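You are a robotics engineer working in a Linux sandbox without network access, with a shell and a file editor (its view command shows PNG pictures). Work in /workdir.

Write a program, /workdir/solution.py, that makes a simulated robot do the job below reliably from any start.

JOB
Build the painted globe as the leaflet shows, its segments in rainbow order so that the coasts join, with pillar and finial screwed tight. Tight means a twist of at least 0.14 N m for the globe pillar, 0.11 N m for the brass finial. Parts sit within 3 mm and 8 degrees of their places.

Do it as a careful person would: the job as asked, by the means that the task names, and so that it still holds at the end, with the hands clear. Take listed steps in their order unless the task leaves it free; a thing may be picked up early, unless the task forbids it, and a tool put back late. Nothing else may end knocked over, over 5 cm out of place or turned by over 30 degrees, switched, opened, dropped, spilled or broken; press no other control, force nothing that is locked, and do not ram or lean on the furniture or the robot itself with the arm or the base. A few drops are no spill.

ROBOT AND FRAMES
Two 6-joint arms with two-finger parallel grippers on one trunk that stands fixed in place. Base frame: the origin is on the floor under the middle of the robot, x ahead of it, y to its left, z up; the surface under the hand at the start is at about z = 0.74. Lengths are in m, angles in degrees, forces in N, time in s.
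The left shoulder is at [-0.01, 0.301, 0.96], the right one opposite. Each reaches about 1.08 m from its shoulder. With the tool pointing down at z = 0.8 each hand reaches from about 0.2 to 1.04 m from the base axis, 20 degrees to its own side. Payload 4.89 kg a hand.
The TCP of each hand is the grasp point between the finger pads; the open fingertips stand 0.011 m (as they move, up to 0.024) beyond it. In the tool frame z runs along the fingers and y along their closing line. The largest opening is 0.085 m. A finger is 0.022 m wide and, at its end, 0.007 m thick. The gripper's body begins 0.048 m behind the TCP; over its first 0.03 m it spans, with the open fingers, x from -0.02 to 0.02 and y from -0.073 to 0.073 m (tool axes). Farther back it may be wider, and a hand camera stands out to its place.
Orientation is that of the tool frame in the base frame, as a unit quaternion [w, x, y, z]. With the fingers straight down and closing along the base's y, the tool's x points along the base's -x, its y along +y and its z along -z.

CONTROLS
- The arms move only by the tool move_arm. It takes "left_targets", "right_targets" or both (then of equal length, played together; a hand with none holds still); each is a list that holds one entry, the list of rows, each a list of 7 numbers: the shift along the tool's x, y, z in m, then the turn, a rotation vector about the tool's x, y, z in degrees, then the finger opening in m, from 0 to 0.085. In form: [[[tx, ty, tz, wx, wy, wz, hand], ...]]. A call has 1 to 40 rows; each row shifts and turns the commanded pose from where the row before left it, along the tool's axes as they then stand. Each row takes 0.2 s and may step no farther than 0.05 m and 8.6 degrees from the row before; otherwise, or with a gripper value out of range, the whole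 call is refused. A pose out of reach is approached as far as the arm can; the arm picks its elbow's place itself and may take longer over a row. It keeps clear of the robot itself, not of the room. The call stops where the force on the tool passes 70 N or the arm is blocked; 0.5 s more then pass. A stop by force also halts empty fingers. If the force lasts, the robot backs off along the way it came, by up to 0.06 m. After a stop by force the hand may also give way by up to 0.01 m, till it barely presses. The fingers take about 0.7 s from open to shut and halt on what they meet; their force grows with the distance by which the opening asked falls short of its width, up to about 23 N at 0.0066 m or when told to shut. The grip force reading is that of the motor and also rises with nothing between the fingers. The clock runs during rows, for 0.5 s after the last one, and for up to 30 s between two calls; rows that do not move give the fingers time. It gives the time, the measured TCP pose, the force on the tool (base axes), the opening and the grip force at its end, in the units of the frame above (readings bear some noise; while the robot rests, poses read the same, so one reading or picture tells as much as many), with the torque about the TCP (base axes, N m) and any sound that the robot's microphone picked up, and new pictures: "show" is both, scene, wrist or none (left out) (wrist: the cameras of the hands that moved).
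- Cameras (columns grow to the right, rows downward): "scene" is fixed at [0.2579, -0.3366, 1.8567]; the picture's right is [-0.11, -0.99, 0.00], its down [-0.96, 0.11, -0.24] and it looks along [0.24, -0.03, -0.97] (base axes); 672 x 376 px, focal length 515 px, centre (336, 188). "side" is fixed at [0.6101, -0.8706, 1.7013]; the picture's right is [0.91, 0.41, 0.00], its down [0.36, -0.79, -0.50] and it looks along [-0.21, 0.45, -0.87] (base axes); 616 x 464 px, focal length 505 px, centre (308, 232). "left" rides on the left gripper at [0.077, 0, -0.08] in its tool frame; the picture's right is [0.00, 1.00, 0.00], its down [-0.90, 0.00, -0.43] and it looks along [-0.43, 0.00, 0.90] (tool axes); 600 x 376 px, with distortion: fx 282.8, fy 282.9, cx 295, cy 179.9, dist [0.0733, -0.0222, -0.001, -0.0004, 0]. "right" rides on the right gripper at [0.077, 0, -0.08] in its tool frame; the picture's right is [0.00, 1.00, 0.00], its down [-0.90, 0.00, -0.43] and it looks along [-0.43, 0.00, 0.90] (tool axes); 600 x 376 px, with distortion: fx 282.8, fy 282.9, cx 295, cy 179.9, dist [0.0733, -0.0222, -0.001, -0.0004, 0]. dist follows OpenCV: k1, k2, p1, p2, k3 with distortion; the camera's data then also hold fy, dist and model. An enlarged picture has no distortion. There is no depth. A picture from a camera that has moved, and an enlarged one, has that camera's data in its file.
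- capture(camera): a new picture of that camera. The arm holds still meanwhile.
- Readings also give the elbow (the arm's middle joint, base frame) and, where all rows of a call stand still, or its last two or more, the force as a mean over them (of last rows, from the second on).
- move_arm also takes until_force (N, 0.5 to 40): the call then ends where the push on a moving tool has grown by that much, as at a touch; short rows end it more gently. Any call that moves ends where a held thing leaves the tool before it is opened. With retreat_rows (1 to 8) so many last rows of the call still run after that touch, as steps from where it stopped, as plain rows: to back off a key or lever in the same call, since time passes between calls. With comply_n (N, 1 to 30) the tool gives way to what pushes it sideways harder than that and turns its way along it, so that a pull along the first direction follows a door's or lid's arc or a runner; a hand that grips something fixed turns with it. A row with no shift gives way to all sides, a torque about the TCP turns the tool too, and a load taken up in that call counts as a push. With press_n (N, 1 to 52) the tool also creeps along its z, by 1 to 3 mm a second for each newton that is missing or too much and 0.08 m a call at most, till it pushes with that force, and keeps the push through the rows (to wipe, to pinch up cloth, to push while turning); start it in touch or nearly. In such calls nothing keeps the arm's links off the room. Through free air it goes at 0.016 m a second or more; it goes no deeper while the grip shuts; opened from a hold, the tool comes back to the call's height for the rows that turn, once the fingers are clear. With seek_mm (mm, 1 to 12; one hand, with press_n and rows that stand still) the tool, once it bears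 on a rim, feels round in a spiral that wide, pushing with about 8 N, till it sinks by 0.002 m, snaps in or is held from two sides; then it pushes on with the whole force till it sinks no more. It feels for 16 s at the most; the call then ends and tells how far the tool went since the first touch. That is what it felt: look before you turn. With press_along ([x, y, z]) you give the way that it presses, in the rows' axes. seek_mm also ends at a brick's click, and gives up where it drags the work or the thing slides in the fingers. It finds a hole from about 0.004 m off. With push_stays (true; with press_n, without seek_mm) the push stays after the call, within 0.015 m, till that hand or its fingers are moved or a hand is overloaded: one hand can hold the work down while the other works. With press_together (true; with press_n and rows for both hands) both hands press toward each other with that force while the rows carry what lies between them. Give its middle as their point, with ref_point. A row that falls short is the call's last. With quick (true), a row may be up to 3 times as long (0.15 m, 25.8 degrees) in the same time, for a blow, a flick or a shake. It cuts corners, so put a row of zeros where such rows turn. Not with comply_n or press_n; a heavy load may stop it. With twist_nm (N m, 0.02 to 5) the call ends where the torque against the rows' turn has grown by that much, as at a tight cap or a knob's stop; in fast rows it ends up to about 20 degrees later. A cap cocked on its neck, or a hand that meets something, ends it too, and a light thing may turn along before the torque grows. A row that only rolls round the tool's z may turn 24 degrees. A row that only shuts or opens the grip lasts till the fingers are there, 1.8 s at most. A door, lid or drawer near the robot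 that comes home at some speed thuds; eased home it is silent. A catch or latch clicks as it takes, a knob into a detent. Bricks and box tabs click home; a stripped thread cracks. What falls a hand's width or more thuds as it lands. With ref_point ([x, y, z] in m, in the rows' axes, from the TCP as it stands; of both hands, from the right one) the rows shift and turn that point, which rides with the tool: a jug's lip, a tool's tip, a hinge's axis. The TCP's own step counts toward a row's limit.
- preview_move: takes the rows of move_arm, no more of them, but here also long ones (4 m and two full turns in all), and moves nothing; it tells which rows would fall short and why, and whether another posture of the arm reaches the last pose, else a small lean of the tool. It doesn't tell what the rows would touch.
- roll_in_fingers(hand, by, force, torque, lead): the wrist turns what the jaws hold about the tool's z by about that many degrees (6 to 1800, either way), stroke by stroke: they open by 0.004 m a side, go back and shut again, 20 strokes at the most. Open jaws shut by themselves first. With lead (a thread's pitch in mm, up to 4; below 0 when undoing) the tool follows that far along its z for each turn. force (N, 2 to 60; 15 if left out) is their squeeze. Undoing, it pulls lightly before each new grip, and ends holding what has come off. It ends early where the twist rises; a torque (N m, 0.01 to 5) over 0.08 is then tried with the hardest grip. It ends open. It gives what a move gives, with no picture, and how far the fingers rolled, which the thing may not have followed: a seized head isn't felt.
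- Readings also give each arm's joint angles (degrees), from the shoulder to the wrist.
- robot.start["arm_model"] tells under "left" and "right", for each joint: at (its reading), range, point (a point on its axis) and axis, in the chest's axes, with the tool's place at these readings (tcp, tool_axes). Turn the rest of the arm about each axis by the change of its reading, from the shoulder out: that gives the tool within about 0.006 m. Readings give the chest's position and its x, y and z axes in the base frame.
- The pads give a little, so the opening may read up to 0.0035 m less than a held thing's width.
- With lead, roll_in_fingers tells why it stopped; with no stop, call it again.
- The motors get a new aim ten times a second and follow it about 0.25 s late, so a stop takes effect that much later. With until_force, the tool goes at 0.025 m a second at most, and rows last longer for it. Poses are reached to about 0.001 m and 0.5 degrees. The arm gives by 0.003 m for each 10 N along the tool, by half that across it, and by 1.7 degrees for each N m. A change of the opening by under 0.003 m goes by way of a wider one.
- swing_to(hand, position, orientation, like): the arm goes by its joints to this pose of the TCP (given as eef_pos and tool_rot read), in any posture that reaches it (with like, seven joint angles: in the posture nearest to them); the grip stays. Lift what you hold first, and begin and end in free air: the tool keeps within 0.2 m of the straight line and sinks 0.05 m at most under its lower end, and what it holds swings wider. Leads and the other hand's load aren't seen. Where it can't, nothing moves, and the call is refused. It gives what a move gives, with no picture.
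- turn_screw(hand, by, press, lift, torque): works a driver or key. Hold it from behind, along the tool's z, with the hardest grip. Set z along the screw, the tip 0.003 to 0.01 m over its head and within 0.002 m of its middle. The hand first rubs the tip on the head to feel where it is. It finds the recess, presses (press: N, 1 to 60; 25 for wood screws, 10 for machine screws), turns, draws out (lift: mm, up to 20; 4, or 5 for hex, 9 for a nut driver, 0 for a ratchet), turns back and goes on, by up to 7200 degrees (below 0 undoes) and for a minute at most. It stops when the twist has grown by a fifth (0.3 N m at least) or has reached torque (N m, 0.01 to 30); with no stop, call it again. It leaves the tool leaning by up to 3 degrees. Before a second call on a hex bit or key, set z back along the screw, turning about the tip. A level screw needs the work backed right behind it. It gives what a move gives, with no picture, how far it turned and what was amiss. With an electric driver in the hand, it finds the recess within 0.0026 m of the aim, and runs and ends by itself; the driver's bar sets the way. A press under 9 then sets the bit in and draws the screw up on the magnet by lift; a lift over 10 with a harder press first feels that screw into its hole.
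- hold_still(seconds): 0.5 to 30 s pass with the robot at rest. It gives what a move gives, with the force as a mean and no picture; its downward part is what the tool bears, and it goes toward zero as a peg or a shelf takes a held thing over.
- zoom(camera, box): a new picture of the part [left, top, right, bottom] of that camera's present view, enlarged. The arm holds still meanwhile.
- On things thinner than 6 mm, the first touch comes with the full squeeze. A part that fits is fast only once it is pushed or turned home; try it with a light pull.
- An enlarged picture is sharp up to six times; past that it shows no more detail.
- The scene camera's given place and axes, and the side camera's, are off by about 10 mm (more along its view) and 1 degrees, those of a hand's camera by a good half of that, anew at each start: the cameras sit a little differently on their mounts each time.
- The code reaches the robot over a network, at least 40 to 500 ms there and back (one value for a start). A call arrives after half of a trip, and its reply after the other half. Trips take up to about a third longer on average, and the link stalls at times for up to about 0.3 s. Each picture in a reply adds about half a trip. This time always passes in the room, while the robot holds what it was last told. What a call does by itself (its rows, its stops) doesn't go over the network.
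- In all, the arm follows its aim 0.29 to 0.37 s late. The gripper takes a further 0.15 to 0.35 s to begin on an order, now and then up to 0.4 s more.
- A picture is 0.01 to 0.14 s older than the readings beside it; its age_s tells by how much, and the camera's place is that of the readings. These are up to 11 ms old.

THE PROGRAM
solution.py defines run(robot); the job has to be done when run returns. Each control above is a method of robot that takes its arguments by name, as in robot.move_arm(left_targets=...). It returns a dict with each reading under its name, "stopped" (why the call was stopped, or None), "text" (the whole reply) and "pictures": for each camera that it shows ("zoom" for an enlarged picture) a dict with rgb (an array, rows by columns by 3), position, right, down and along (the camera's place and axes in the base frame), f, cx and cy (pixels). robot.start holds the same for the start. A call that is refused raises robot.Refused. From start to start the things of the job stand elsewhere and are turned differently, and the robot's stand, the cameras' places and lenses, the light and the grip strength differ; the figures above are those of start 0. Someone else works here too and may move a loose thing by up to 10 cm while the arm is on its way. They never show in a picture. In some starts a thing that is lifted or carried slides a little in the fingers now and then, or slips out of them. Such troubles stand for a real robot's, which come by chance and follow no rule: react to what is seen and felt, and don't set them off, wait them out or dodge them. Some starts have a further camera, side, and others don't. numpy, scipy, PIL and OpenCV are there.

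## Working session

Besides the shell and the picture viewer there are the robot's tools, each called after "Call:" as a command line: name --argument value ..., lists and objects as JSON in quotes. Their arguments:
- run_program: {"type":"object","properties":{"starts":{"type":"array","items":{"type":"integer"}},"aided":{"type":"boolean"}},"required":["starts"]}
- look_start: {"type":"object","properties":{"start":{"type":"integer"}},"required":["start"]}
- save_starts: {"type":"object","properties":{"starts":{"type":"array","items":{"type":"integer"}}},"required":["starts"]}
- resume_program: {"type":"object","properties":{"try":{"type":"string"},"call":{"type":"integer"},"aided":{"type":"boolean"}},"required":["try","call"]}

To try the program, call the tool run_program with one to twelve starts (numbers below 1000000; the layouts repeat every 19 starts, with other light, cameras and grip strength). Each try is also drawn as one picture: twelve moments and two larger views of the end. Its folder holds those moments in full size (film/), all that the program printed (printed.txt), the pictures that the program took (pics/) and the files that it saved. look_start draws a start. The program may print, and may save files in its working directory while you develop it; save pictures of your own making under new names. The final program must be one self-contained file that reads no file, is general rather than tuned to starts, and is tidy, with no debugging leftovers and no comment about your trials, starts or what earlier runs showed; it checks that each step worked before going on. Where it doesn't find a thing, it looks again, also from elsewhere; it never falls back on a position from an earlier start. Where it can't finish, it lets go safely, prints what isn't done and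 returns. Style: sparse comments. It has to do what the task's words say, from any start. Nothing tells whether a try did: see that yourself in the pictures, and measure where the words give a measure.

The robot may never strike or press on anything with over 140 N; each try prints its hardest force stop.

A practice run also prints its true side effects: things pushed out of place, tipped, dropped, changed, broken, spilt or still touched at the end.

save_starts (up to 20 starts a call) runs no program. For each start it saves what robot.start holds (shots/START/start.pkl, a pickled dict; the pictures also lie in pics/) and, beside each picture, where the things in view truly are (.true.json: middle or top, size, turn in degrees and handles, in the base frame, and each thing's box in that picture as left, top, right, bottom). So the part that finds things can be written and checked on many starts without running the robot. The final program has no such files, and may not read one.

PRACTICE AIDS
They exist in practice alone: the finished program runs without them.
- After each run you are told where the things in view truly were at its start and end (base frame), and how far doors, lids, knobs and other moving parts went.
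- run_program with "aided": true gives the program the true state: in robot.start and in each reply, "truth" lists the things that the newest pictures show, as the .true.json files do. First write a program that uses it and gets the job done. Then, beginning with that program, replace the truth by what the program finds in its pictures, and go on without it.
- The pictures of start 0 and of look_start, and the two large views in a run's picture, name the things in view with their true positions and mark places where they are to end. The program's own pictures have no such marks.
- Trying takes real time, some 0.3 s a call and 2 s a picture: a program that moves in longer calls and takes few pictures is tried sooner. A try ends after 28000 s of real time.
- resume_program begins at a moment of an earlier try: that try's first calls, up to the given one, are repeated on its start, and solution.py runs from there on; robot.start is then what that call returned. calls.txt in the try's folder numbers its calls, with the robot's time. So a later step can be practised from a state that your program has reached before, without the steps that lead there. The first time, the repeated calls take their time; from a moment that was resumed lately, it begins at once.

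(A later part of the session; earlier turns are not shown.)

```bash
cd /workdir && cat src/a_core.py src/g_arm.py src/h_plan.py
```

```text
"""Builds the painted globe: pillar, south cap, eight segments, north cap, finial."""
import copy
import functools
import itertools

import cv2
import numpy as np
from scipy import ndimage
from scipy.optimize import least_squares
from scipy.spatial.transform import Rotation

MM = 0.001
UP = np.array([0.0, 0.0, 1.0])
RAINBOW = ("red", "orange", "yellow", "green", "teal", "blue", "purple", "pink")


class Trouble(Exception):
    """A step did not work out."""


# A fit or a plan that breaks down on an odd picture counts as a failed step too.
SETBACKS = (Trouble, ArithmeticError, LookupError, ValueError)


# ---------------------------------------------------------------- poses

def unit(v):
    return v / np.maximum(np.linalg.norm(v, axis=-1, keepdims=True), 1e-12)


def wrap(angle, period=360):
    return (angle + period / 2) % period - period / 2


def turn(vector):
    return Rotation.from_rotvec(np.array(vector, float), degrees=True).as_matrix()


def turn_of(matrix):
    return Rotation.from_matrix(matrix).as_rotvec(degrees=True)


def rot_x(angle):
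    return turn([angle, 0, 0])


def rot_y(angle):
    return turn([0, angle, 0])


def rot_z(angle):
    return turn([0, 0, angle])


def heading(v):
    return np.degrees(np.arctan2(v[1], v[0]))


def tool_down(yaw, pitch=0):
    return rot_z(yaw) @ rot_y(180 + pitch)


class Pose:
    def __init__(self, p=(0, 0, 0), R=np.eye(3)):
        self.p, self.R = np.array(p, float), np.array(R, float)

    def __matmul__(self, other):
        return Pose(self.p + self.R @ other.p, self.R @ other.R)

    def __call__(self, points):
        return np.asarray(points) @ self.R.T + self.p

    def local(self, points):
        return (points - self.p) @ self.R

    def inv(self):
        return Pose(-self.p @ self.R, self.R.T)

    def shifted(self, shift):
        return Pose(self.p + shift, self.R)

    def at_height(self, z):
        return Pose([*self.p[:2], z], self.R)

    def backed(self, distance):
        return self.shifted(-distance * self.R[:, 2])

    def turned(self, R, about):
        return Pose(about + R @ (self.p - about), R @ self.R)

    def toward(self, other, share):
        return Pose(self.p + share * (other.p - self.p), self.R @ turn(share * turn_of(self.R.T @ other.R)))

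    @property
    def yaw(self):
        return heading(self.R[:, 0])

    @property
    def tilt(self):
        return np.degrees(np.arccos(np.clip(self.R[2, 2], -1, 1)))


# ---------------------------------------------------------------- the arm

class Arm:
    """One arm. Rows are steps from the pose last asked for, so that pose is kept as the aim."""
    UPPER, FORE, SIDESTEP, WRIST, HAND = 0.425, 0.392, 0.134, 0.1, 0.242
    # Limits that keep the elbow and the wrist off the shelves behind the right arm.
    SHELF_SIDE, ELBOW_ROOM, LEAST_SWING = np.array([-0.6, -0.8, 0]), 0.107, -62
    # For each newton: how far a pressing tool creeps in a row, and how far the arm gives.
    CREEP, GIVE = 0.37 * MM, 0.3 * MM

    def __init__(self, robot, side):
        self.robot, self.side, self.reply = robot, side, robot.start
        self.base = np.array(robot.start["chest position"]) + robot.start["arm_model"][side]["point"][0]
        self.mount, self.light, self.bias, self.opening = Pose(), np.ones(3), np.zeros(3), WIDE
        self.bias = self.picture().tool.p - self.pose.p
        self.aim, self.doubt = self.pose, 0.0

    def reading(self, name):
        return np.array(self.reply[f"{self.side}_{name}"], float)

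    @property
    def pose(self):
        w, x, y, z = self.reading("tool_rot")
        return Pose(self.reading("eef_pos") + self.bias, Rotation.from_quat([x, y, z, w]).as_matrix())

    @property
    def width(self):
        return float(self.reading("gripper_width"))

    @property
    def roll(self):
        return self.reading("joint angles")[-1]

    def picture(self, points=None, margin=0.0):
        """The hand camera's whole view, or the part of it that shows the points."""
        box = np.array([0, 0, *PICTURE])
        if points is not None:
            points = np.vstack([points + shift for shift in margin * np.vstack([np.eye(3), -np.eye(3)])])
            q = (self.pose @ CAMERA @ self.mount).local(points)
            at = LENS_CENTRE + FOCAL * q[:, :2] / np.maximum(q[:, 2:], 0.02)
            low = np.clip(at.min(axis=0) - 6, 0, PICTURE - 60)
            box = np.r_[low, np.clip(at.max(axis=0) + 6, low + 60, PICTURE)]
        reply = self.robot.zoom(camera=self.side, box=[int(edge) for edge in box])
        return View(reply["pictures"]["zoom"], self.mount, self.light, self.width)

    def posture(self, tool, margin=1.0):
        """The turns that set the tool's axes and the places of the joints; None if out of reach."""
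        wrist = tool.p - self.HAND * tool.R[:, 2] - self.base
        if np.hypot(*wrist[:2]) < 0.213 + 7 * MM * margin:
            return None
        swing = heading(wrist) - np.degrees(np.arcsin(self.SIDESTEP / np.hypot(*wrist[:2])))
        plane = Pose(self.base, rot_z(swing))
        x, y, z = tool.R.T @ plane.R
        link = unit(np.array([-z[2], 0, z[0]]))
        bend = wrist @ plane.R - self.WRIST * link
        span = np.hypot(bend[0], bend[2])
        roll = np.degrees(np.arctan2(link @ y, -link @ x))
        if min(span - 0.128, 0.812 - span, bend[0] - 0.043) < 7 * MM * margin:
            return None
        rise = np.arctan2(bend[2], bend[0]) + np.arccos(
            (self.UPPER ** 2 + span ** 2 - self.FORE ** 2) / (2 * self.UPPER * span))
        elbow = self.UPPER * np.array([np.cos(rise), 0, np.sin(rise)])
        turns = np.array([swing, np.degrees(np.arctan2(-link[2], link[0])), np.degrees(np.arcsin(z[1])), roll])
        if (min(swing - self.LEAST_SWING, 70 - abs(turns[2]), 175 - abs(roll)) < 1.5 * margin
                or self.ELBOW_ROOM - plane.R @ elbow @ self.SHELF_SIDE < 7 * MM * margin):
            return None
        return turns, plane([elbow, bend * [1, 0, 1], bend, bend + self.WRIST * link])

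    def path(self, start, end, bow=0.0):
        """A way, straight or bowed to the side, on which the wrist turns within its range; None if out of reach."""
        a, b = self.posture(start, 0), self.posture(end, 0)
        if not (a and b):
            return None
        count = int(max(np.hypot(np.linalg.norm(end.p - start.p), 3 * bow) / 0.03, np.abs(b[0] - a[0]).max() / 7.5)) + 1
        way, aside = [], bow * unit(np.cross(UP, end.p - start.p))
        for share in np.arange(1, count + 1) / count:
            swing, pitch, lean, roll = a[0] + share * (b[0] - a[0])
            way.append(Pose(start.p + share * (end.p - start.p) + np.sin(np.pi * share) * aside,
                            rot_z(swing) @ rot_y(pitch) @ rot_x(lean) @ rot_y(180) @ rot_z(roll)))
        postures = [a] + [self.posture(tool, 0) for tool in way]
        return way if all(postures) and np.abs(np.diff([turns for turns, _ in postures], axis=0)).max() < 25 else None

    def rows(self, way, step, twist):
        """The arm lags behind its rows, so it is given time at each corner."""
        rows, last = [], np.zeros(6)
        for start, end in zip([self.aim, *way], way):
            change = start.inv() @ end
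            turned = turn_of(change.R)
            count = int(max(np.linalg.norm(change.p) / step, np.linalg.norm(turned) / twist) - 1e-6) + 1
            pace = np.r_[end.p - start.p, start.R @ turned * 3 * MM] / count
            if np.linalg.norm(last) > 2 * MM and unit(last) @ unit(pace) < 0.8:
                rows += [np.zeros(6)] * 3
            rows += [[*(change.p @ turn(turned * k / count) / count), *(turned / count)] for k in range(count)]
            last = pace
        return rows

    def targets(self, rows):
        return {f"{self.side}_targets": [[[*map(float, row), float(self.opening)] for row in rows]]}

    def can_follow(self, way):
        """Whether the robot itself finds the way in reach and clear of its own body."""
        rows = list(filter(any, self.rows(way[::-1][::len(way) // 38 + 1][::-1], 4, 180))) or [np.zeros(6)]
        try:
            t = self.robot.preview_move(**self.targets(rows))["text"]  # DBG
            if "short" in t: note('PREVIEW', len(rows), t[:200], self.aim.p, way[-1].p)  # DBG
            return "short" not in t  # DBG
            return "short" not in self.robot.preview_move(**self.targets(rows))["text"]
        except self.robot.Refused:
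            return False

    def move(self, *way, step=0.04, twist=8, **options):
        """Goes through the poses; gives the reason if the robot stopped on the way."""
        rows = self.rows(way, step, twist)
        for first in range(0, len(rows), 40):
            self.reply = self.robot.move_arm(**self.targets(rows[first:first + 40]), **options)
            if self.reply["stopped"]: note('STOP', self.reply["stopped"][:100], self.reading('contact_force'), self.pose.p)  # DBG
            if self.reply["stopped"]:
                return self.come_to_rest(self.reply["stopped"])
        self.aim = way[-1]
        miss = self.aim.inv() @ self.pose
        if np.linalg.norm(miss.p) > 0.015 or np.linalg.norm(turn_of(miss.R)) > 4:
            note('SHORT', miss.p * 1000, turn_of(miss.R), self.aim.p, self.posture(self.aim, -9) and self.posture(self.aim, -9)[0], self.reading('joint angles'), len(rows), self.reply['text'][:300].replace('\n', ' '))  # DBG
            return self.come_to_rest("the arm fell short")
        shift, turned = np.linalg.norm(np.reshape(rows, (-1, 2, 3)), axis=2).sum(axis=0)
        self.doubt += (shift / 0.15) ** 2 + 0.02
        if shift > MM and np.linalg.norm(self.reading("contact_force")) < 2.8:
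            self.doubt /= self.doubt + 1
            self.aim = self.aim @ Pose(self.doubt * miss.p, turn(min(turned / 200, 0.15) * turn_of(miss.R)))
        return None

    def come_to_rest(self, reason):
        self.reply = self.robot.hold_still(seconds=0.5)
        self.aim, self.doubt = self.pose, 4.0
        return reason

    def press(self, depth, force):
        """Creeps down by about the depth; says whether the tool bears on something with that force."""
        rows = [np.zeros(6)] * min(int(depth / (force * self.CREEP)) + 2, 40)
        before = self.pose
        self.reply = self.robot.move_arm(**self.targets(rows), press_n=force, press_along=(-UP @ self.aim.R).tolist())
        push = max(self.reading("contact_force")[2], 0)
        self.aim = self.aim.shifted(UP * (self.pose.p[2] - before.p[2] - self.GIVE * push))
        if self.reply["stopped"]:
            self.come_to_rest(self.reply["stopped"])
        return push > 0.65 * force

    def grip(self, opening):
        self.opening = opening
        self.move(self.aim)

    def twist_about(self, point):
        return (self.reading("wrist_torque") + np.cross(self.pose.p - point, self.reading("contact_force")))[2]


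# ---------------------------------------------------------------- planning

class Grasp:
    """The tool's pose in a part's frame; the fingertips stand shift along its x beside the handle's axis."""
    GAP = 2 * MM

    def __init__(self, shape, azimuth, lean, shift, level, play):
        radius, low, high = shape.handle
        self.opening, self.lean = round(2 * radius + play, 4), lean
        tip = Pose(rot_z(azimuth) @ [shift, 0, level + self.GAP + 11 * MM * abs(np.sin(np.radians(lean)))],
                   tool_down(azimuth, lean))
        self.pose = tip.backed(finger_reach(2 * radius))
        x, _, z = tip.local(np.arange(low, high - MM, MM / 2)[:, None] * UP).T
        self.contact = np.sum((np.abs(x) < 9.5 * MM) & (z < -MM) & (z > -37 * MM)) * MM / 2
        self.hover = max(0.035, shape.height - level + 0.01)
        self.cost = max(0, 11 - self.contact / MM) + 3 * (play < 10 * MM)


class Planner:
    OVERHEAD, CARRY = 0.32, 0.122
    # Parts that right themselves when they are let go with up to this lean.
    RIGHTING = dict(south=40, finial=22)

    def __init__(self, arm, room):
        self.arm, self.room = arm, room

    def supposing(self, name, pose=None):
        """A planner for the same room with this part elsewhere, or gone."""
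        room = copy.copy(self.room)
        room.parts = {other: place for other, place in {**room.parts, name: pose}.items() if place}
        return Planner(self.arm, room)

    def clearance(self, tool, opening, without=(), load=None):
        """How far the arm, the hand and the load (points in the tool frame) keep from everything."""
        posture = self.arm.posture(tool, 0)
        if not posture:
            return -1.0
        centres, radii = hand_shell(opening)
        links, load = along(posture[1], 0.03)[0], np.empty((0, 3)) if load is None else load
        centres = np.vstack([tool(centres), links, tool(load)])
        radii = np.r_[radii, np.full(len(links), 0.066), np.zeros(len(load))]
        gaps = np.minimum(self.room.distance(centres, without, within=0.1), self.room.above_clutter(centres)) - radii
        wrist_housing = self.room.distance(along(posture[1][1:3], 0.03)[0], without, table=False, within=0.12) - 0.092
        return min(gaps.min(), wrist_housing.min())

    def can_enter(self, tool, opening, without=()):
        way = [tool, tool.backed(0.015)] + [tool.backed(0.035).shifted(UP * z) for z in (0, 0.03, 0.06, 0.1)]
        return all(map(self.arm.posture, way)) and all(self.clearance(pose, opening, without) > 0 for pose in way)

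    def raised(self, tool, z):
        heights = np.arange(z, tool.p[2], -0.015)
        return next((tool.at_height(h) for h in heights if self.arm.posture(tool.at_height(h + 3 * MM))), tool)

    def routes(self, start, goal, opening, load=None, without=()):
        """Ways up, across and down that clear everything, the lowest first."""
        lowest = hand_shell(opening)[0] if load is None else np.vstack([hand_shell(opening)[0], load])
        for height in self.room.table + self.CARRY + np.arange(0 if load is not None else 0.02, 0.22, 0.03):
            a, b = (self.raised(tool, height - (lowest @ tool.R[2]).min()) for tool in (start, goal))
            for bow in (0, 0.05, -0.05, 0.1, -0.1, 0.16, -0.16):
                way = self.arm.path(a, b, bow)
                if not way or bow and load is not None and not all(map(self.room.over_table, way)):
                    continue
                if all(self.clearance(tool, opening, without, load) > 8 * MM for tool in way):
                    yield [a, *way, goal]

    def viewpoints(self, points, without, taken):
        """Poses overhead from which the camera sees the points, from directions well apart from the views taken."""
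        target, options = (points.min(axis=0) + points.max(axis=0)) / 2, []
        z = max(self.room.table + self.OVERHEAD, points[:, 2].max() + 0.13)
        points = points[::len(points) // 30 + 1]
        for azimuth, lean in itertools.product(range(0, 360, 30), (32, 22, 10)):
            sight = rot_z(azimuth) @ rot_y(lean) @ UP
            eye = target + sight * (z - CAMERA.p[2] - target[2]) / sight[2]
            seen = np.mean(self.room.in_sight(eye, points) & unhidden(points, eye, self.room.bodies(*without)))
            for yaw in range(0, 360, 30):
                tool = Pose(eye, tool_down(yaw, 6)) @ Pose(-CAMERA.p)
                q = (tool @ CAMERA).local(points)
                at, posture = LENS_CENTRE + FOCAL * q[:, :2] / q[:, 2:], self.arm.posture(tool)
                if posture and posture[0][0] > Arm.LEAST_SWING + 7 and self.arm.posture(tool.shifted(UP * 0.01)):
                    framed = np.mean(((at > 12) & (at < (585, 235))).all(axis=1))
                    options.append((tool, sight, posture[0][3], seen * framed))

        def merit(option):
            tool, sight, roll, seen = option
            apart = min([np.linalg.norm(sight - unit(view.pose.p - target)) for view in taken] or [1.5 - sight[2]])
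            return 2 * seen + apart - np.linalg.norm(tool.p - self.arm.aim.p) / 2 - abs(roll - self.arm.roll) / 800

        while options:
            best = max(options, key=merit)[0]
            yield best
            options = [option for option in options if np.linalg.norm(option[0].p - best.p) > 0.05]

    def grasp_to_fit(self, name):
        """A grasp from above that suits both the part's present place and its seat."""
        shape, pose, seat = SHAPES[name], self.room.parts[name], self.room.parts["foot"] @ SEATS[name]
        if pose.tilt > 40:
            return None
        sides = [(0, 6.5 * MM), (180, -6.5 * MM)] if shape is SEGMENT else [(a, 0) for a in range(0, 360, 20)]
        # For the low parts the hand may lean, to keep the wrist off the finished globe.
        for leans in ((0,), (10, -10), (20, -20)) if shape in (NORTH, FINIAL) else ((0,),):
            options = []
            for (azimuth, shift), lean, play in itertools.product(sides, leans, (14 * MM, 5 * MM)):
                grasp = Grasp(shape, azimuth, lean, shift - np.sign(lean) * 7 * MM, shape.level, play)
                ends = [pose @ grasp.pose, seat @ grasp.pose][:2 if shape is SEGMENT else 1]
                if all(map(self.arm.posture, ends)) and self.can_enter(ends[0], grasp.opening):
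                    rolls = [self.arm.posture(tool)[0][3] for tool in ends]
                    cramped = 1 - min(self.clearance(ends[0], grasp.opening, [name]) / 0.01, 1)
                    strain = np.abs(rolls).max() / 180
                    cost = grasp.cost + 2 * cramped + strain + 9 * strain ** 12 + np.ptp(rolls) / 180
                    options.append((cost, grasp))
            if options:
                return min(options, key=lambda option: option[0])[1]
        return None

    def free_spots(self, name):
        """Places on the bare table with room for the part, the best first."""
        room = self.room
        free = room.bare & (room.distance(room.ground + UP * 0.015, [name], table=False) > 5 * MM)
        space = ndimage.distance_transform_edt(free) * room.CELL
        reach = np.linalg.norm((room.ground - self.arm.base)[..., :2], axis=-1)
        away = np.linalg.norm(room.ground - room.parts.get(name, self.arm.aim).p, axis=-1)
        merit = np.minimum(space, 0.07) - 0.04 * away - 0.2 * np.maximum(np.abs(reach - 0.55) - 0.1, 0)
        # Should a part fall there, it must neither hit other things nor leave the table.
        for safe, wanted in ((room.top, 0.13), (~room.strangers, 0.22)):
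            merit -= 0.4 * np.maximum(wanted - ndimage.distance_transform_edt(safe) * room.CELL, 0)
        for other, pose in room.parts.items():
            if other == "foot" or other != name and pose.tilt > 10:
                gap = np.linalg.norm(room.ground - pose(UP * SHAPES[other].height), axis=-1)
                merit -= 0.4 * np.maximum((0.22 if other == "foot" else 0.16) - gap, 0)
        merit[space < (0.06 if name in ("south", "north") else 0.038)] = -1
        spots = []
        while len(spots) < 12 and merit.max() > -1:
            spots.append(room.ground.reshape(-1, 3)[merit.argmax()])
            merit[np.linalg.norm(room.ground - spots[-1], axis=-1) < 0.04] = -1
        return spots

    def resting(self, shape, spot, R):
        return Pose(spot - R @ shape.middle, R).at_height(self.room.table - (shape.hull @ R[2]).min())

    def place_to_stand(self, name, grip, opening, spots):
        """Where a part can be stood up by the tool at the pose grip in its frame, and then taken from above."""
        lean = np.clip(135 - grip.tilt, 0, self.RIGHTING.get(name, 0))
        R, options = turn(lean * unit(np.cross(UP, grip.R[:, 2]))), []
        if grip.tilt + lean < 109:
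            return
        for (rank, spot), yaw in itertools.product(enumerate(spots), range(0, 360, 20)):
            place = self.resting(SHAPES[name], spot, rot_z(yaw) @ R)
            if posture := self.arm.posture(place @ grip):
                options.append((rank + abs(posture[0][2]) / 25 + (posture[0][3] / 130) ** 4, place))
        for _, place in sorted(options, key=lambda option: option[0]):
            stands = [place @ Pose(R=R.T @ rot_z(error)) for error in (-5, 5)]
            if (self.can_enter(place @ grip, opening, [name])
                    and all(self.supposing(name, stand).grasp_to_fit(name) for stand in stands)):
                yield place

    def place_to_lie(self, name, grip, opening, spots, R):
        """Where a lying part can be laid with its handle toward the arm."""
        if name in (*RAINBOW, "finial"):
            R = turn(unit(np.cross(UP, R[:, 2])) * (90 - Pose(R=R).tilt)) @ R
        for off, spot in itertools.product((0, 30, -30, 60, -60, 100, -100), spots):
            place = self.resting(SHAPES[name], spot, rot_z(heading(self.arm.base - spot) + off - heading(R[:, 2])) @ R)
            body = place(SHAPES[name].hull)
            if (self.room.bare[self.room.cells(body)].all() and self.room.distance(body, [name], False).min() > 8 * MM
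                    and self.can_enter((place @ grip).shifted(UP * 2 * MM), opening, [name])):
                yield place

    def slanting_grasps(self, name):
        """The grasps on a part's handle that the hand can get to, the surest first."""
        shape, pose = SHAPES[name], self.room.parts[name]
        levels = np.arange(max(shape.handle[1], shape.handle[2] - 25 * MM), shape.handle[1] - MM, -25 * MM)
        level_closing = heading(pose.R[2]) + np.array([0, 10, -10, 22, -22])
        azimuths = np.r_[level_closing, level_closing + 180] if pose.tilt > 20 else np.arange(0, 360, 30)
        grasps = [Grasp(shape, azimuth, lean, *rest)
                  for azimuth, lean in itertools.product(azimuths, range(-120, 121, 10))
                  if Pose(R=pose.R @ tool_down(azimuth, lean)).tilt > 120
                  for rest in itertools.product(np.arange(-9, 10, 3) * MM, levels, (14 * MM, 6 * MM))]
        grasps.sort(key=lambda g: g.cost + (g.lean / 30) ** 2 + ((180 - (pose @ g.pose).tilt) / 30) ** 2)
        served = set()
        for grasp in grasps:
            axes = tuple(grasp.pose.R.round(2).flat)
            if grasp.contact > 5.5 * MM and axes not in served and self.can_enter(pose @ grasp.pose, grasp.opening):
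                served.add(axes)
                yield grasp

    def stand_ups(self, name):
        spots = self.free_spots(name)
        for grasp in self.slanting_grasps(name):
            for place in itertools.islice(self.place_to_stand(name, grasp.pose, grasp.opening, spots), 4):
                yield grasp, place

    def regrasps(self, name):
        """Grasps and places to stand the part up in the open, then those to lay it where that can be done."""
        yield from self.stand_ups(name)
        spots, R = self.free_spots(name), self.room.parts[name].R
        for grasp in itertools.islice(self.slanting_grasps(name), 6):
            for place in itertools.islice(self.place_to_lie(name, grasp.pose, grasp.opening, spots, R), 6):
                if any(self.supposing(name, place).stand_ups(name)):
                    yield grasp, place

    def can_slide(self, name, tool, opening, shift):
        room, body = self.room, self.room.parts[name](SHAPES[name].hull)
        bodies = body + np.linspace(0, 1, 9)[:, None, None] * shift
        gaps = np.minimum(room.distance(bodies, [name], table=False), room.above_clutter(bodies) + 4 * MM).min(axis=1)
        return (gaps.min() > min(gaps[0], 2 * MM) - MM and room.top[room.cells(bodies[-1])].all()
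                and all(self.can_enter(tool.shifted(share * shift), opening, [name]) for share in (1, 0.7, 0.35)))

    def drags(self, name):
        """Pinches across a lying segment's body, each with its width and a shift that frees the knob."""
        pose = self.room.parts[name]
        frame = Pose(pose(SEGMENT.middle), rot_z(heading(pose.R[:, 2]))).at_height(pose(SEGMENT.hull)[:, 2].min())
        body = frame.local(pose(SEGMENT.creases[0]))
        shifts = [length * frame.R @ rot_z(angle)[:, 0]
                  for length in (0.06, 0.09, 0.035) for angle in (180, 150, 210, 120, 240, 90, 270, 45, 315, 0)]
        for lean, station in itertools.product((0, -20, 20, -35, 35, -50), (-0.005, -0.02, 0.01, -0.035)):
            across = body[np.abs(body[:, 0] - station) < 0.014, 1]
            width = np.ptp(across)
            opening = round(min(width + 0.018, WIDE), 3)
            tip = [station, across.min() + width / 2, Grasp.GAP + 11 * MM * abs(np.sin(np.radians(lean)))]
            for side in (1, -1):
                tool = (frame @ Pose(tip, tool_down(90 - 90 * side, side * lean))).backed(finger_reach(width))
                if not self.can_enter(tool, opening):
                    continue
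                for shift in shifts:
                    if (self.can_slide(name, tool, opening, shift)
                            and any(self.supposing(name, pose.shifted(shift)).regrasps(name))):
                        yield tool, width, opening, shift
                        break

    def collar_grips(self, sweep):
        """Slanting grips on the pillar's collar that can turn clockwise by the sweep, the roomiest first."""
        pillar, options = self.room.parts["pillar"], []
        for yaw, lean in itertools.product(range(0, 360, 8), (-60, 42)):
            tool = Pose(pillar(UP * 38.5 * MM), tool_down(yaw, lean)).backed(0.01)
            turned = [tool.turned(rot_z(-angle), pillar.p) for angle in np.linspace(0, sweep, 3)]
            if all(map(self.arm.posture, turned)) and all(map(self.arm.path, turned, turned[1:])):
                space = min(self.clearance(pose, 0.056, ["foot", "pillar"]) for pose in turned)
                lean_of_wrist = max(abs(self.arm.posture(pose)[0][2]) for pose in turned)
                if space > 0:
                    options.append((lean_of_wrist / 90 - min(space, 0.02) / 0.01, turned))
        for _, turned in sorted(options, key=lambda option: option[0]):
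            if all(self.can_enter(pose, 0.056) for pose in turned):
                yield turned[0]
```

```bash
cd /workdir && cat src/d_room.py src/e_find.py src/c_view.py
```

```text
# ---------------------------------------------------------------- what stands on the table

def plane_grid(low, high, step, z):
    x, y = np.meshgrid(np.arange(low[0], high[0], step), np.arange(low[1], high[1], step), indexing="ij")
    return np.stack([x, y, np.full(x.shape, z)], -1)


class Leaflet:
    """A sheet that leans back on a stand; x runs from the middle of its bottom edge to the back."""
    WIDTH, HEIGHT, DEPTH, SLOPE = 0.42, 0.265, 0.195, np.tan(np.radians(30))

    def __init__(self):
        top, side = np.array([self.SLOPE, 0, 1]) * self.HEIGHT, np.array([0, self.WIDTH / 2, 0])
        self.creases = along([top - side, -side, side, top + side], 8 * MM)
        self.middle, self.bound = top / 2, 0.0

    def outline(self, eye):
        points, tangents = self.creases
        return points, unit(np.cross(tangents, points - eye))

    def distance(self, points):
        x, y, z = np.moveaxis(points, -1, 0)
        section = np.maximum.reduce([0.87 * (z * self.SLOPE - x), x + 0.15 * z - self.DEPTH, z - self.HEIGHT])
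        beside = np.abs(y) - self.WIDTH / 2
        return np.where((section > 0) & (beside > 0), np.hypot(section, beside), np.maximum(section, beside))

    def hides(self, eye, points):
        normal = np.array([1, 0, -self.SLOPE])
        share = eye @ normal / ((eye - points) @ normal + 1e-12)
        hit = eye + share[..., None] * (points - eye)
        return (share > 0) & (share < 1.02) & (np.abs(hit[..., 1]) < self.WIDTH / 2) & (hit[..., 2] < self.HEIGHT)

    def find(self, views, points, table):
        """Leaflets show as sloping planes among the points, and are then placed by their edges."""
        points = points[(points[:, 2] > table + 0.015) & (points[:, 2] < table + self.HEIGHT)] - UP * table
        random, found = np.random.default_rng(0), []
        while len(points) > 10:
            best = np.zeros(len(points), bool)
            for seed, yaw in zip(random.choice(points, 3000), random.uniform(-60, 60, 3000)):
                x, y, z = ((points - seed) @ rot_z(yaw)).T
                on = (np.abs(x - z * self.SLOPE) < 3 * MM) & (np.abs(y - random.uniform(-0.2, 0.2)) < self.WIDTH / 2)
                if on.sum() > best.sum() and np.mean(points[on, 2] > 0.11) > 0.2:
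                    best, R = on, rot_z(yaw)
            if best.sum() < 10:
                break
            x, y, z = (points[best] @ R).T
            low, high = np.percentile(y, [5, 95])
            guesses = [Pose(R @ [np.median(x - z * self.SLOPE), middle, table], R)
                       for middle in np.arange(high - self.WIDTH / 2, low + self.WIDTH / 2 + 0.02, 0.02)]
            pose, support = max((fit_edges(self, guess, views, [4, 20, 0, 0, 1, 2], reach=0.014) for guess in guesses),
                                key=lambda fit: fit[1])
            note('leaflet', best.sum(), len(guesses), round(support, 2), pose([.099, 0, 0])[:2] * 1000, round(pose.yaw, 1))  # DBG
            sure = [pose] if support > 0.5 else [guesses[0], guesses[-1]] if best.sum() > 40 else []
            points = points[~best & (self.distance(pose.local(points + UP * table)) > (0.02 if sure else -1))]
            found += sure
        return found


LEAFLET = Leaflet()


class Room:
    LOW, HIGH, CELL = np.array([0.22, -0.95]), np.array([1.0, 0.5]), 5 * MM

    def __init__(self, table, views, leaflets):
        self.table, self.leaflets = table, leaflets
        self.parts = {}
        self.ground = plane_grid(self.LOW, self.HIGH, self.CELL, table + 5 * MM)
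        self.clutter = np.zeros(self.ground.shape[:2])
        grey = (self.vote(views, self.ground, "grey") > 0.6) | (self.distance(self.ground, table=False) < 0)
        gains = [np.cumsum(grey.mean(axis) - 0.35) for axis in (1, 0)]
        self.top, self.bare, self.strangers = np.zeros((3, *grey.shape), bool)
        self.top[tuple(slice(gain[:len(gain) // 2].argmin(), gain.argmax() + 1) for gain in gains)] = True

    def cells(self, points):
        cell = np.rint((points[..., :2] - self.LOW) / self.CELL).astype(int).clip(0, np.array(self.clutter.shape) - 1)
        return cell[..., 0], cell[..., 1]

    def over_table(self, pose):
        return self.top[self.cells(pose.p)]

    def bodies(self, *without):
        return [(SHAPES[name], pose) for name, pose in self.parts.items() if name not in without]

    def in_sight(self, eye, points):
        hidden = [LEAFLET.hides(pose.local(eye), pose.local(points)) for pose in self.leaflets]
        return ~np.any([np.zeros(points.shape[:-1], bool), *hidden], axis=0)

    def vote(self, views, points, *paints):
        """The share of the views that show these paints at each point."""
        votes, count = 0.0, 0.5
        for view in views:
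            cells = view.cells(points)
            seen = view.free[cells] & self.in_sight(view.pose.p, points)
            votes, count = votes + seen * view.paint(*paints)[cells] / 255, count + seen
        return votes / count

    def map_ground(self, views):
        """Marks where the table is bare, and guesses the height of the low things that aren't parts."""
        under = np.min([self.distance(self.ground + UP * z, table=False) for z in (0, 0.02, 0.04)], axis=0) < 7 * MM
        covered = ndimage.binary_opening((self.vote(views, self.ground, "grey") < 0.3) & ~under, np.ones((2, 2)))
        wood = covered & (self.vote(views, self.ground, "wood") > 0.4)
        handles = covered & ndimage.binary_opening(self.vote(views, self.ground, "walnut") > 0.7)
        self.clutter = self.top * np.select([handles, ndimage.binary_erosion(wood, iterations=4), wood, covered],
                                            [0.11, 0.019, 0.01, 0.017])
        self.bare = ndimage.binary_erosion(self.top, iterations=10) & ~covered
        self.strangers = ndimage.binary_opening(covered & self.top & ~wood, np.ones((3, 3)))

    def distance(self, points, without=(), table=True, within=0.08):
        """From each point to the nearest thing, where that is less than within."""
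        flat = points.reshape(-1, 3)
        nearest = flat[:, 2] - self.table if table else np.ones(len(flat))
        for pose in self.leaflets:
            nearest = np.minimum(nearest, LEAFLET.distance(pose.local(flat)) - 4 * MM)
        for shape, pose in self.bodies(*without):
            offset = flat - pose(shape.middle)
            near = np.flatnonzero(np.einsum("ij,ij->i", offset, offset) < (shape.bound + within) ** 2)
            if len(near):
                nearest[near] = np.minimum(nearest[near], shape.distance(pose.local(flat[near])))
        return np.minimum(nearest, within).reshape(points.shape[:-1])

    def above_clutter(self, points):
        return points[..., 2] - self.table - self.clutter[self.cells(points)]


# ---------------------------------------------------------------- finding a part

def best_first(candidates):
    return sorted(candidates, key=lambda candidate: -candidate[1])


class Finder:
    """Tries a part in the ways it can rest, wherever its telling paint shows, and keeps what looks most like it."""
    # Each way to rest: tilt, roll, telling paint and where on the part that is (mm).
    RESTS = {FOOT: [(0, 0, "walnut", (0, 0, 20))],
             PILLAR: [(tilt, 0, "walnut", (0, 0, 25)) for tilt in (0, 95, 75)],
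             SOUTH: [(0, 0, "wood", (0, 0, 30)), (35, 0, "wood", (0, 0, 80)), (118, 0, "sea", (-45, 0, 16))],
             NORTH: [(tilt, 0, "sea", (47, 0, 11)) for tilt in (0, 25)],
             FINIAL: [(tilt, 0, "brass", (0, 0, 12)) for tilt in (0, 90, 123)],
             SEGMENT: [(tilt, roll, "own", (0, 0, 92))
                       for tilt, roll in [(0, 0), *itertools.product((90, 62), (0, -112.5, 112.5))]]}

    def __init__(self, name, room, views, level=0.0):
        self.name, self.shape, self.room, self.views = name, SHAPES[name], room, views
        self.rests, self.floor = self.RESTS[self.shape], room.table + level
        self.unexplained = [view.free.astype(np.uint8) for view in views]
        for view, mask in zip(views, self.unexplained):
            for shape, pose in room.bodies(name, "pillar"):
                cv2.fillConvexPoly(mask, cv2.convexHull(view.project(pose(shape.hull)).astype(np.int32)), 0)
        self.random = np.random.default_rng(0)

    def paints_of(self, paint):
        return {"own": (self.name,), "map": (self.name, "sea")}.get(paint, (paint,))

    def likeness(self, R, p, every=1):
        """For many poses at once, how well the pictures show each face of the part in its paint."""
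        chosen = (np.arange(len(self.shape.skin[0])) % every == 0) | (self.shape.skin[2] == "own")
        points, normals, paints = (column[chosen] for column in self.shape.skin)
        match, weight = np.zeros((2, len(p), len(points)))
        middles = p + R @ self.shape.middle
        for view, unexplained in zip(self.views, self.unexplained):
            at, size = view.project(middles), np.array(view.free.shape[::-1])
            rows = np.flatnonzero((np.abs(at / size - 0.5) < 0.55).all(1) & self.room.in_sight(view.pose.p, middles))
            sight = np.einsum("ni,nij->nj", unit(view.pose.p - middles[rows]), R[rows])
            cells = view.cells(points @ R[rows].transpose(0, 2, 1) + p[rows, None])
            facing = np.maximum(sight @ normals.T - 0.1, 0) * unexplained[cells]
            weight[rows] += facing
            for paint in set(paints):
                on = np.flatnonzero(paints == paint)
                shown = view.paint(*self.paints_of(paint))[cells[0][:, on], cells[1][:, on]]
                match[rows[:, None], on] += facing[:, on] * shown / 255
        match, weight = (column * np.where(paints == "own", 1, every) for column in (match, weight))
        telling = paints == self.rests[0][2]
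        return ((match.sum(1) / (weight.sum(1) + 12)) ** 0.7
                * (match[:, telling].sum(1) / (weight[:, telling].sum(1) + 2)) ** 0.3)

    def resting_height(self, R):
        return self.floor - (R[:, 2] @ self.shape.hull.T).min(axis=1)

    def rough_poses(self, tilt, roll, telling, mark, low, high):
        """Poses that put the telling paint where it shows, and the body where its other paints show."""
        room, shape, mark = self.room, self.shape, np.array(mark) * MM
        yaws = range(0, 360, 15) if shape.period == 360 or tilt or mark[0] else [0]
        R = np.array([rot_z(yaw) @ rot_y(tilt) @ rot_z(roll) for yaw in yaws])
        spots = plane_grid(low, high, 5 * MM, self.resting_height(R)[0] + R[0, 2] @ mark)
        spots = spots[ndimage.binary_dilation(room.top, iterations=10)[room.cells(spots)]]
        votes = room.vote(self.views, spots, *self.paints_of(telling))
        votes *= room.distance(spots, [self.name], table=False) > 3 * MM
        best = np.argsort(-votes)[:min(1500, np.sum(votes > 0.03))]
        spots, votes = (np.repeat(column[best], len(R), axis=0) for column in (spots, votes))
        R = np.tile(R, (len(best), 1, 1))
        middles = spots + R @ (shape.middle - mark)
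        paints = sorted({name for paint in set(shape.skin[2]) for name in self.paints_of(paint)})
        for share in (1, 1.7):
            votes = votes * room.vote(self.views, spots + share * (middles - spots), *paints) ** 3
        votes *= room.top[room.cells(middles)] & (room.distance(middles, [self.name], table=False) > 5 * MM)
        best = np.argsort(-votes)[:min(1500, np.sum(votes > 0))]
        R, middles, found = R[best], middles[best], []
        scores = self.likeness(R, middles - R @ shape.middle, 5)
        while len(found) < 4 and scores.max(initial=0) > 0.22:
            best = scores.argmax()
            found.append((Pose(middles[best] - R[best] @ shape.middle, R[best]), scores[best]))
            scores[np.linalg.norm(middles - middles[best], axis=1) < max(shape.bound / 2, 0.025)] = 0
        return found

    def climb(self, pose):
        wobble = np.array([1, 1, 1] if pose.tilt > 1 else [0, 0, 1])
        for scale in np.geomspace(1, 0.25, 8):
            noise = self.random.normal(size=(60, 2, 3)) * scale
            R = turn(noise[:, 0] * 12 * wobble) @ pose.R
            p = pose(self.shape.middle) + noise[:, 1] * 5 * MM - R @ self.shape.middle
            p[:, 2] = np.clip(p[:, 2], self.resting_height(R) - MM, self.resting_height(R) + 19 * MM)
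            best = np.argsort(-self.likeness(R, p, 2))[:6]
            pose = Pose(p[best].mean(axis=0), Rotation.from_matrix(R[best]).mean().as_matrix())
        return pose

    def fit(self, pose, reach=8 * MM):
        views = [view for view in self.views if self.room.in_sight(view.pose.p, pose(self.shape.middle))]
        lean = 8 if pose.tilt > 3 else 1.5
        slack = [6, 6, 6, lean, lean, 10 if self.shape.period else 0]
        return max((fit_edges(self.shape, pose @ Pose(R=rot_z(yaw)), views, slack, pose @ Pose(self.shape.middle),
                              self.room.bodies(self.name), reach)
                    for yaw in ((0, 15, -15) if self.shape is SOUTH else (0,))), key=lambda fit: fit[1])

    def sharpen(self, pose):
        """The pose fitted to the edges, and how convincing it is, from 0 to 1."""
        pose, support = self.fit(pose)
        return pose, self.likeness(pose.R[None], pose.p[None])[0] * support * (1 if pose.tilt < 4 else 0.92)

    def headings(self, pose):
        """The part lying at that place and pointing every way."""
        R = np.array([rot_z(yaw) @ rot_y(tilt) for tilt, *_ in self.rests[1:] for yaw in range(0, 360, 30)])
        centre = self.shape.skin[0].mean(axis=0)
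        return map(Pose, np.c_[(pose(centre) - R @ centre)[:, :2], self.resting_height(R)], R)

    def search(self, low=Room.LOW, high=Room.HIGH):
        rough = best_first(candidate for rest in self.rests for candidate in self.rough_poses(*rest, low, high))
        found = []
        for pose, score in rough[:12]:
            worthwhile = 0.8 * max([score for _, score in found], default=0.25)
            if score > worthwhile:
                found.append(self.sharpen(self.climb(pose)))
        pose, score = best_first(found)[0] if found else (None, 1)
        # The finial is too squat for its paint to tell which way it lies.
        if self.shape is FINIAL and score < 0.6 and len(self.views) <= 3:
            found += map(self.sharpen, self.headings(pose))
        return best_first(found)


# ---------------------------------------------------------------- pictures

# Hue and saturation, each with its spread, in light that makes the table grey.
PAINTS = dict(red=(3, 5, 0.6, 0.1), orange=(26, 3, 0.73, 0.1), yellow=(47.5, 2.5, 0.66, 0.12),
              green=(106, 14, 0.45, 0.11), teal=(176, 7, 0.57, 0.13), blue=(223, 6, 0.55, 0.12),
              purple=(266, 11, 0.46, 0.11), pink=(338, 9, 0.35, 0.08), sea=(202.5, 6, 0.43, 0.11),
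              wood=(35, 3.5, 0.33, 0.085), walnut=(18, 5, 0.35, 0.1), brass=(39, 2.7, 0.7, 0.12),
              grey=(0, 1e6, 0.02, 0.055))


def paint_tables():
    hue, saturation = np.meshgrid(np.arange(361), np.linspace(0, 1, 51), indexing="ij")
    odds = {name: np.exp(-0.5 * ((wrap(hue - h) / dh) ** 2 + ((saturation - s) / ds) ** 2))
            for name, (h, dh, s, ds) in PAINTS.items()}
    return {name: (255 * table / (sum(odds.values()) + 0.001)).astype(np.uint8) for name, table in odds.items()}


class View:
    """An undistorted picture of a hand camera."""
    TABLES = paint_tables()

    def __init__(self, picture, mount, light, opening):
        axes = Rotation.from_matrix(np.c_[picture["right"], picture["down"], picture["along"]]).as_matrix()
        self.nominal = Pose(picture["position"], axes)
        self.tool = self.nominal @ CAMERA.inv()
        self.rgb = np.ascontiguousarray(picture["rgb"])
        self.tone = np.sqrt(cv2.GaussianBlur(self.rgb.astype(np.float32), (0, 0), 0.8) + 8)
        self.f, self.centre = picture["f"], np.array([picture["cx"], picture["cy"]]) - 0.5
        self.opening = opening
        self.adjust(mount, light)

    def adjust(self, mount, light):
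        self.pose = self.nominal @ mount
        balanced = (np.maximum(self.tone ** 2 - 8, 0) / light).astype(np.float32)
        hue, saturation, value = cv2.split(cv2.cvtColor(balanced, cv2.COLOR_RGB2HSV))
        # Overexposure clips red first: yellow then looks greenish, and wood pale yellow.
        glare = (self.rgb[..., 0] > 200) & (hue > 35) & (hue < 85) & (saturation > 0.09)
        pale = glare & (saturation < 0.42)
        hue[glare] = np.minimum(hue[glare], 48)
        hue[pale], saturation[pale] = PAINTS["wood"][::2]
        self.shades = np.rint(hue).astype(np.int16), np.rint(50 * saturation).astype(np.int16)
        self.lit, self.paints = value > np.where(saturation < 0.2, 0.48, 0.2) * np.percentile(value, 70), {}
        free = np.zeros(self.rgb.shape[:2], np.uint8)
        free[1:-1, 1:-1] = 1
        for block in finger_blocks(self.opening):
            corners = block.reshape(-1, 3)
            corners = corners + 1.5 * MM * np.sign(corners - corners.mean(axis=0))
            cv2.fillConvexPoly(free, cv2.convexHull(self.project(self.tool(corners)).astype(np.int32)), 0)
        self.free = free.astype(bool)

    def paint(self, *names):
        """How likely each pixel has one of these paints, from 0 to 255."""
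        if names not in self.paints:
            self.paints[names] = sum(self.TABLES[name] for name in names)[self.shades] * (self.lit & self.free)
        return self.paints[names]

    def project(self, points):
        q = self.pose.local(points)
        return self.centre + self.f * q[..., :2] / np.maximum(q[..., 2:], 0.005)

    def cells(self, points):
        """Row and column of each point; what lies outside falls on the picture's border."""
        at = np.clip(self.project(points) + 0.5, 0, np.array(self.free.shape[::-1]) - 1).astype(np.int32)
        return at[..., 1], at[..., 0]

    def sample(self, points):
        at = self.project(points).astype(np.float32)
        return cv2.remap(self.tone, at[..., 0], at[..., 1], cv2.INTER_LINEAR, borderMode=cv2.BORDER_REPLICATE)


def calibrate(views):
    """The camera's true seat on its mount, and the points that the views have in common."""
    sift, matcher = cv2.SIFT_create(1500, contrastThreshold=0.015), cv2.BFMatcher()
    features = []
    for view in views:
        mask = cv2.erode(view.free.astype(np.uint8), np.ones((15, 15), np.uint8))
        keys, marks = sift.detectAndCompute(cv2.cvtColor(view.rgb, cv2.COLOR_RGB2GRAY), mask)
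        at = (np.array([key.pt for key in keys]).reshape(-1, 2) - 0.25 - view.centre) / view.f
        features.append((np.c_[at, np.ones(len(at))], marks))
    pairs = np.array([(i, j, *features[i][0][best.queryIdx], *features[j][0][best.trainIdx])
                      for i, j in itertools.combinations(range(len(views)), 2)
                      if min(len(features[i][0]), len(features[j][0])) > 5
                      for best, second in matcher.knnMatch(features[i][1], features[j][1], k=2)
                      if best.distance < 0.7 * second.distance]).reshape(-1, 8)
    axes, places = np.array([v.nominal.R for v in views]), np.array([v.nominal.p for v in views])
    focal = np.array([v.f for v in views])

    def meet(x, rows):
        i, j = rows[:, :2].astype(int).T
        R, p = axes @ turn(x[3:]), places + axes @ x[:3] * MM
        a, b = np.einsum("nij,nj->ni", R[i], rows[:, 2:5]), np.einsum("nij,nj->ni", R[j], rows[:, 5:])
        normal, base = np.cross(a, b), p[j] - p[i]
        size = (normal ** 2).sum(1) + 1e-12
        s, t = (np.cross(base, b) * normal).sum(1) / size, (np.cross(base, a) * normal).sum(1) / size
        miss = (base * normal).sum(1) / np.sqrt(size) / (np.hypot(s / focal[i], t / focal[j]) + 1e-9)
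        return miss, (np.minimum(s, t) > 0.1) & (np.maximum(s, t) < 1) & (size > 0.02), p[i] + a * s[:, None]

    x = np.zeros(6)
    for limit in (20, 8, 3, 1, 0.7):
        miss, sound, points = meet(x, pairs)
        good = sound & (np.abs(miss) < limit)
        if good.sum() < 60:
            raise Trouble("the hand camera could not be calibrated")
        x = least_squares(lambda y: meet(y, pairs[good])[0], x, loss="cauchy", f_scale=limit / 3).x
    return Pose(x[:3] * MM, turn(x[3:])), points[good]


def light_colour(views, ground):
    colours = np.vstack([view.rgb[view.cells(ground)][view.free[view.cells(ground)]] for view in views]) + 1.0
    return np.median(colours / colours[:, 1:2], axis=0)


# ---------------------------------------------------------------- fitting a shape's edges to pictures

def unhidden(points, eye, bodies):
    sight, span = unit(eye - points), np.linalg.norm(eye - points, axis=1)
    clear = np.ones(len(points), bool)
    for shape, pose in bodies:
        to_middle = pose(shape.middle) - points
        nearest = (to_middle * sight).sum(1)
        rows = np.flatnonzero(clear & (nearest > -shape.bound)
                              & ((to_middle ** 2).sum(1) - nearest ** 2 < shape.bound ** 2))
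        start, way = pose.local(points[rows]), sight[rows] @ pose.R
        t = np.maximum(nearest[rows] - shape.bound, 1.5 * MM)
        for _ in range(16 if len(rows) else 0):
            gap = shape.distance(start + way * t[:, None])
            clear[rows[(gap < -0.2 * MM) & (t < span[rows])]] = False
            t = t + np.maximum(gap, 0.8 * MM) + 0.7 * MM
    return clear


def find_edges(view, shape, pose, others, reach):
    """For each visible point of the outline, the picture's edges within reach across it."""
    eye = view.pose.p
    local, across = shape.outline(pose.local(eye))
    keep = view.free[view.cells(pose(local))]
    own = [(member, pose @ seat) for member, seat in shape.members] if isinstance(shape, Group) else [(shape, pose)]
    keep[keep] = unhidden(pose(local[keep]), eye, [*own, *others])
    if keep.sum() < 5:
        return None
    local, points, across = local[keep], pose(local[keep]), across[keep] @ pose.R.T
    pixel = np.linalg.norm(points - eye, axis=1) / view.f
    count = int(np.clip(reach / np.median(pixel), 3, 45)) + 2
    steps = np.arange(-count, count + 1)
    line = points[:, None] + (across * pixel[:, None])[:, None] * steps[:, None]
    sideways = (np.cross(across, unit(points - eye)) * pixel[:, None])[:, None]
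    tone = sum(view.sample(line + k * sideways) for k in (-1.5, 0, 1.5)) / 3
    change = tone[:, 2:] - tone[:, :-2]
    grey = change.mean(axis=2)
    slope = np.sqrt(grey ** 2 + 3 * ((change - grey[..., None]) ** 2).sum(axis=2))
    before, here, after = slope[:, :-2], slope[:, 1:-1], slope[:, 2:]
    peak = np.where((here > before) & (here >= after) & (here > 0.12) & view.free[view.cells(line[:, 2:-2])], here, 0)
    best = np.argsort(-peak, axis=1)[:, :4]
    fine = steps[2:-2] + np.clip((after - before) / (2 * (2 * here - before - after) + 1e-9), -0.5, 0.5)
    strength = np.take_along_axis(peak, best, 1)
    level = (points * across).sum(1)[:, None] + np.take_along_axis(fine, best, 1) * pixel[:, None]
    return local, across, level, strength / (strength + 0.35), pixel


def fit_edges(shape, guess, views, slack, frame=None, others=(), reach=6 * MM):
    """Moves the guess until its outline lies on the pictures' edges; gives the pose and the share that does.

    slack says how far it may be off along and about the frame's axes, in mm and degrees."""
    frame = frame or Pose(guess(shape.middle))
    slack = np.array(slack, float) * np.repeat([MM, np.pi / 180], 3)
    x, pose, support = np.zeros(6), guess, 0.0
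    for width in np.geomspace(reach / 2, 0.25 * MM, 2 + int(np.log2(reach / MM + 1) + 0.5)):
        found = [edges for view in views if (edges := find_edges(view, shape, pose, others, 2.5 * width))]
        if not found:
            return guess, 0.0
        local, across, level, strength, pixel = stacked(found)
        blur = np.maximum(width, 0.8 * pixel)[:, None]
        for _ in range(8):
            points = pose(local)
            miss = level - (points * across).sum(1)[:, None]
            weight = strength * np.exp(-0.5 * (miss / blur) ** 2)
            support = np.mean((weight / (strength + 0.05)).max(axis=1) > 0.3)
            weight = weight / (weight.sum(axis=1, keepdims=True) + 0.25) / (3 * blur) ** 2
            normal = across @ frame.R
            J = np.c_[normal, np.cross(frame.local(points) - x[:3] * slack[:3], normal)] * slack
            x += np.linalg.solve(J.T * weight.sum(1) @ J + np.eye(6), J.T @ (weight * miss).sum(1) - x)
            pose = frame @ Pose((x * slack)[:3], turn(np.degrees((x * slack)[3:]))) @ frame.inv() @ guess
    return pose, support
```

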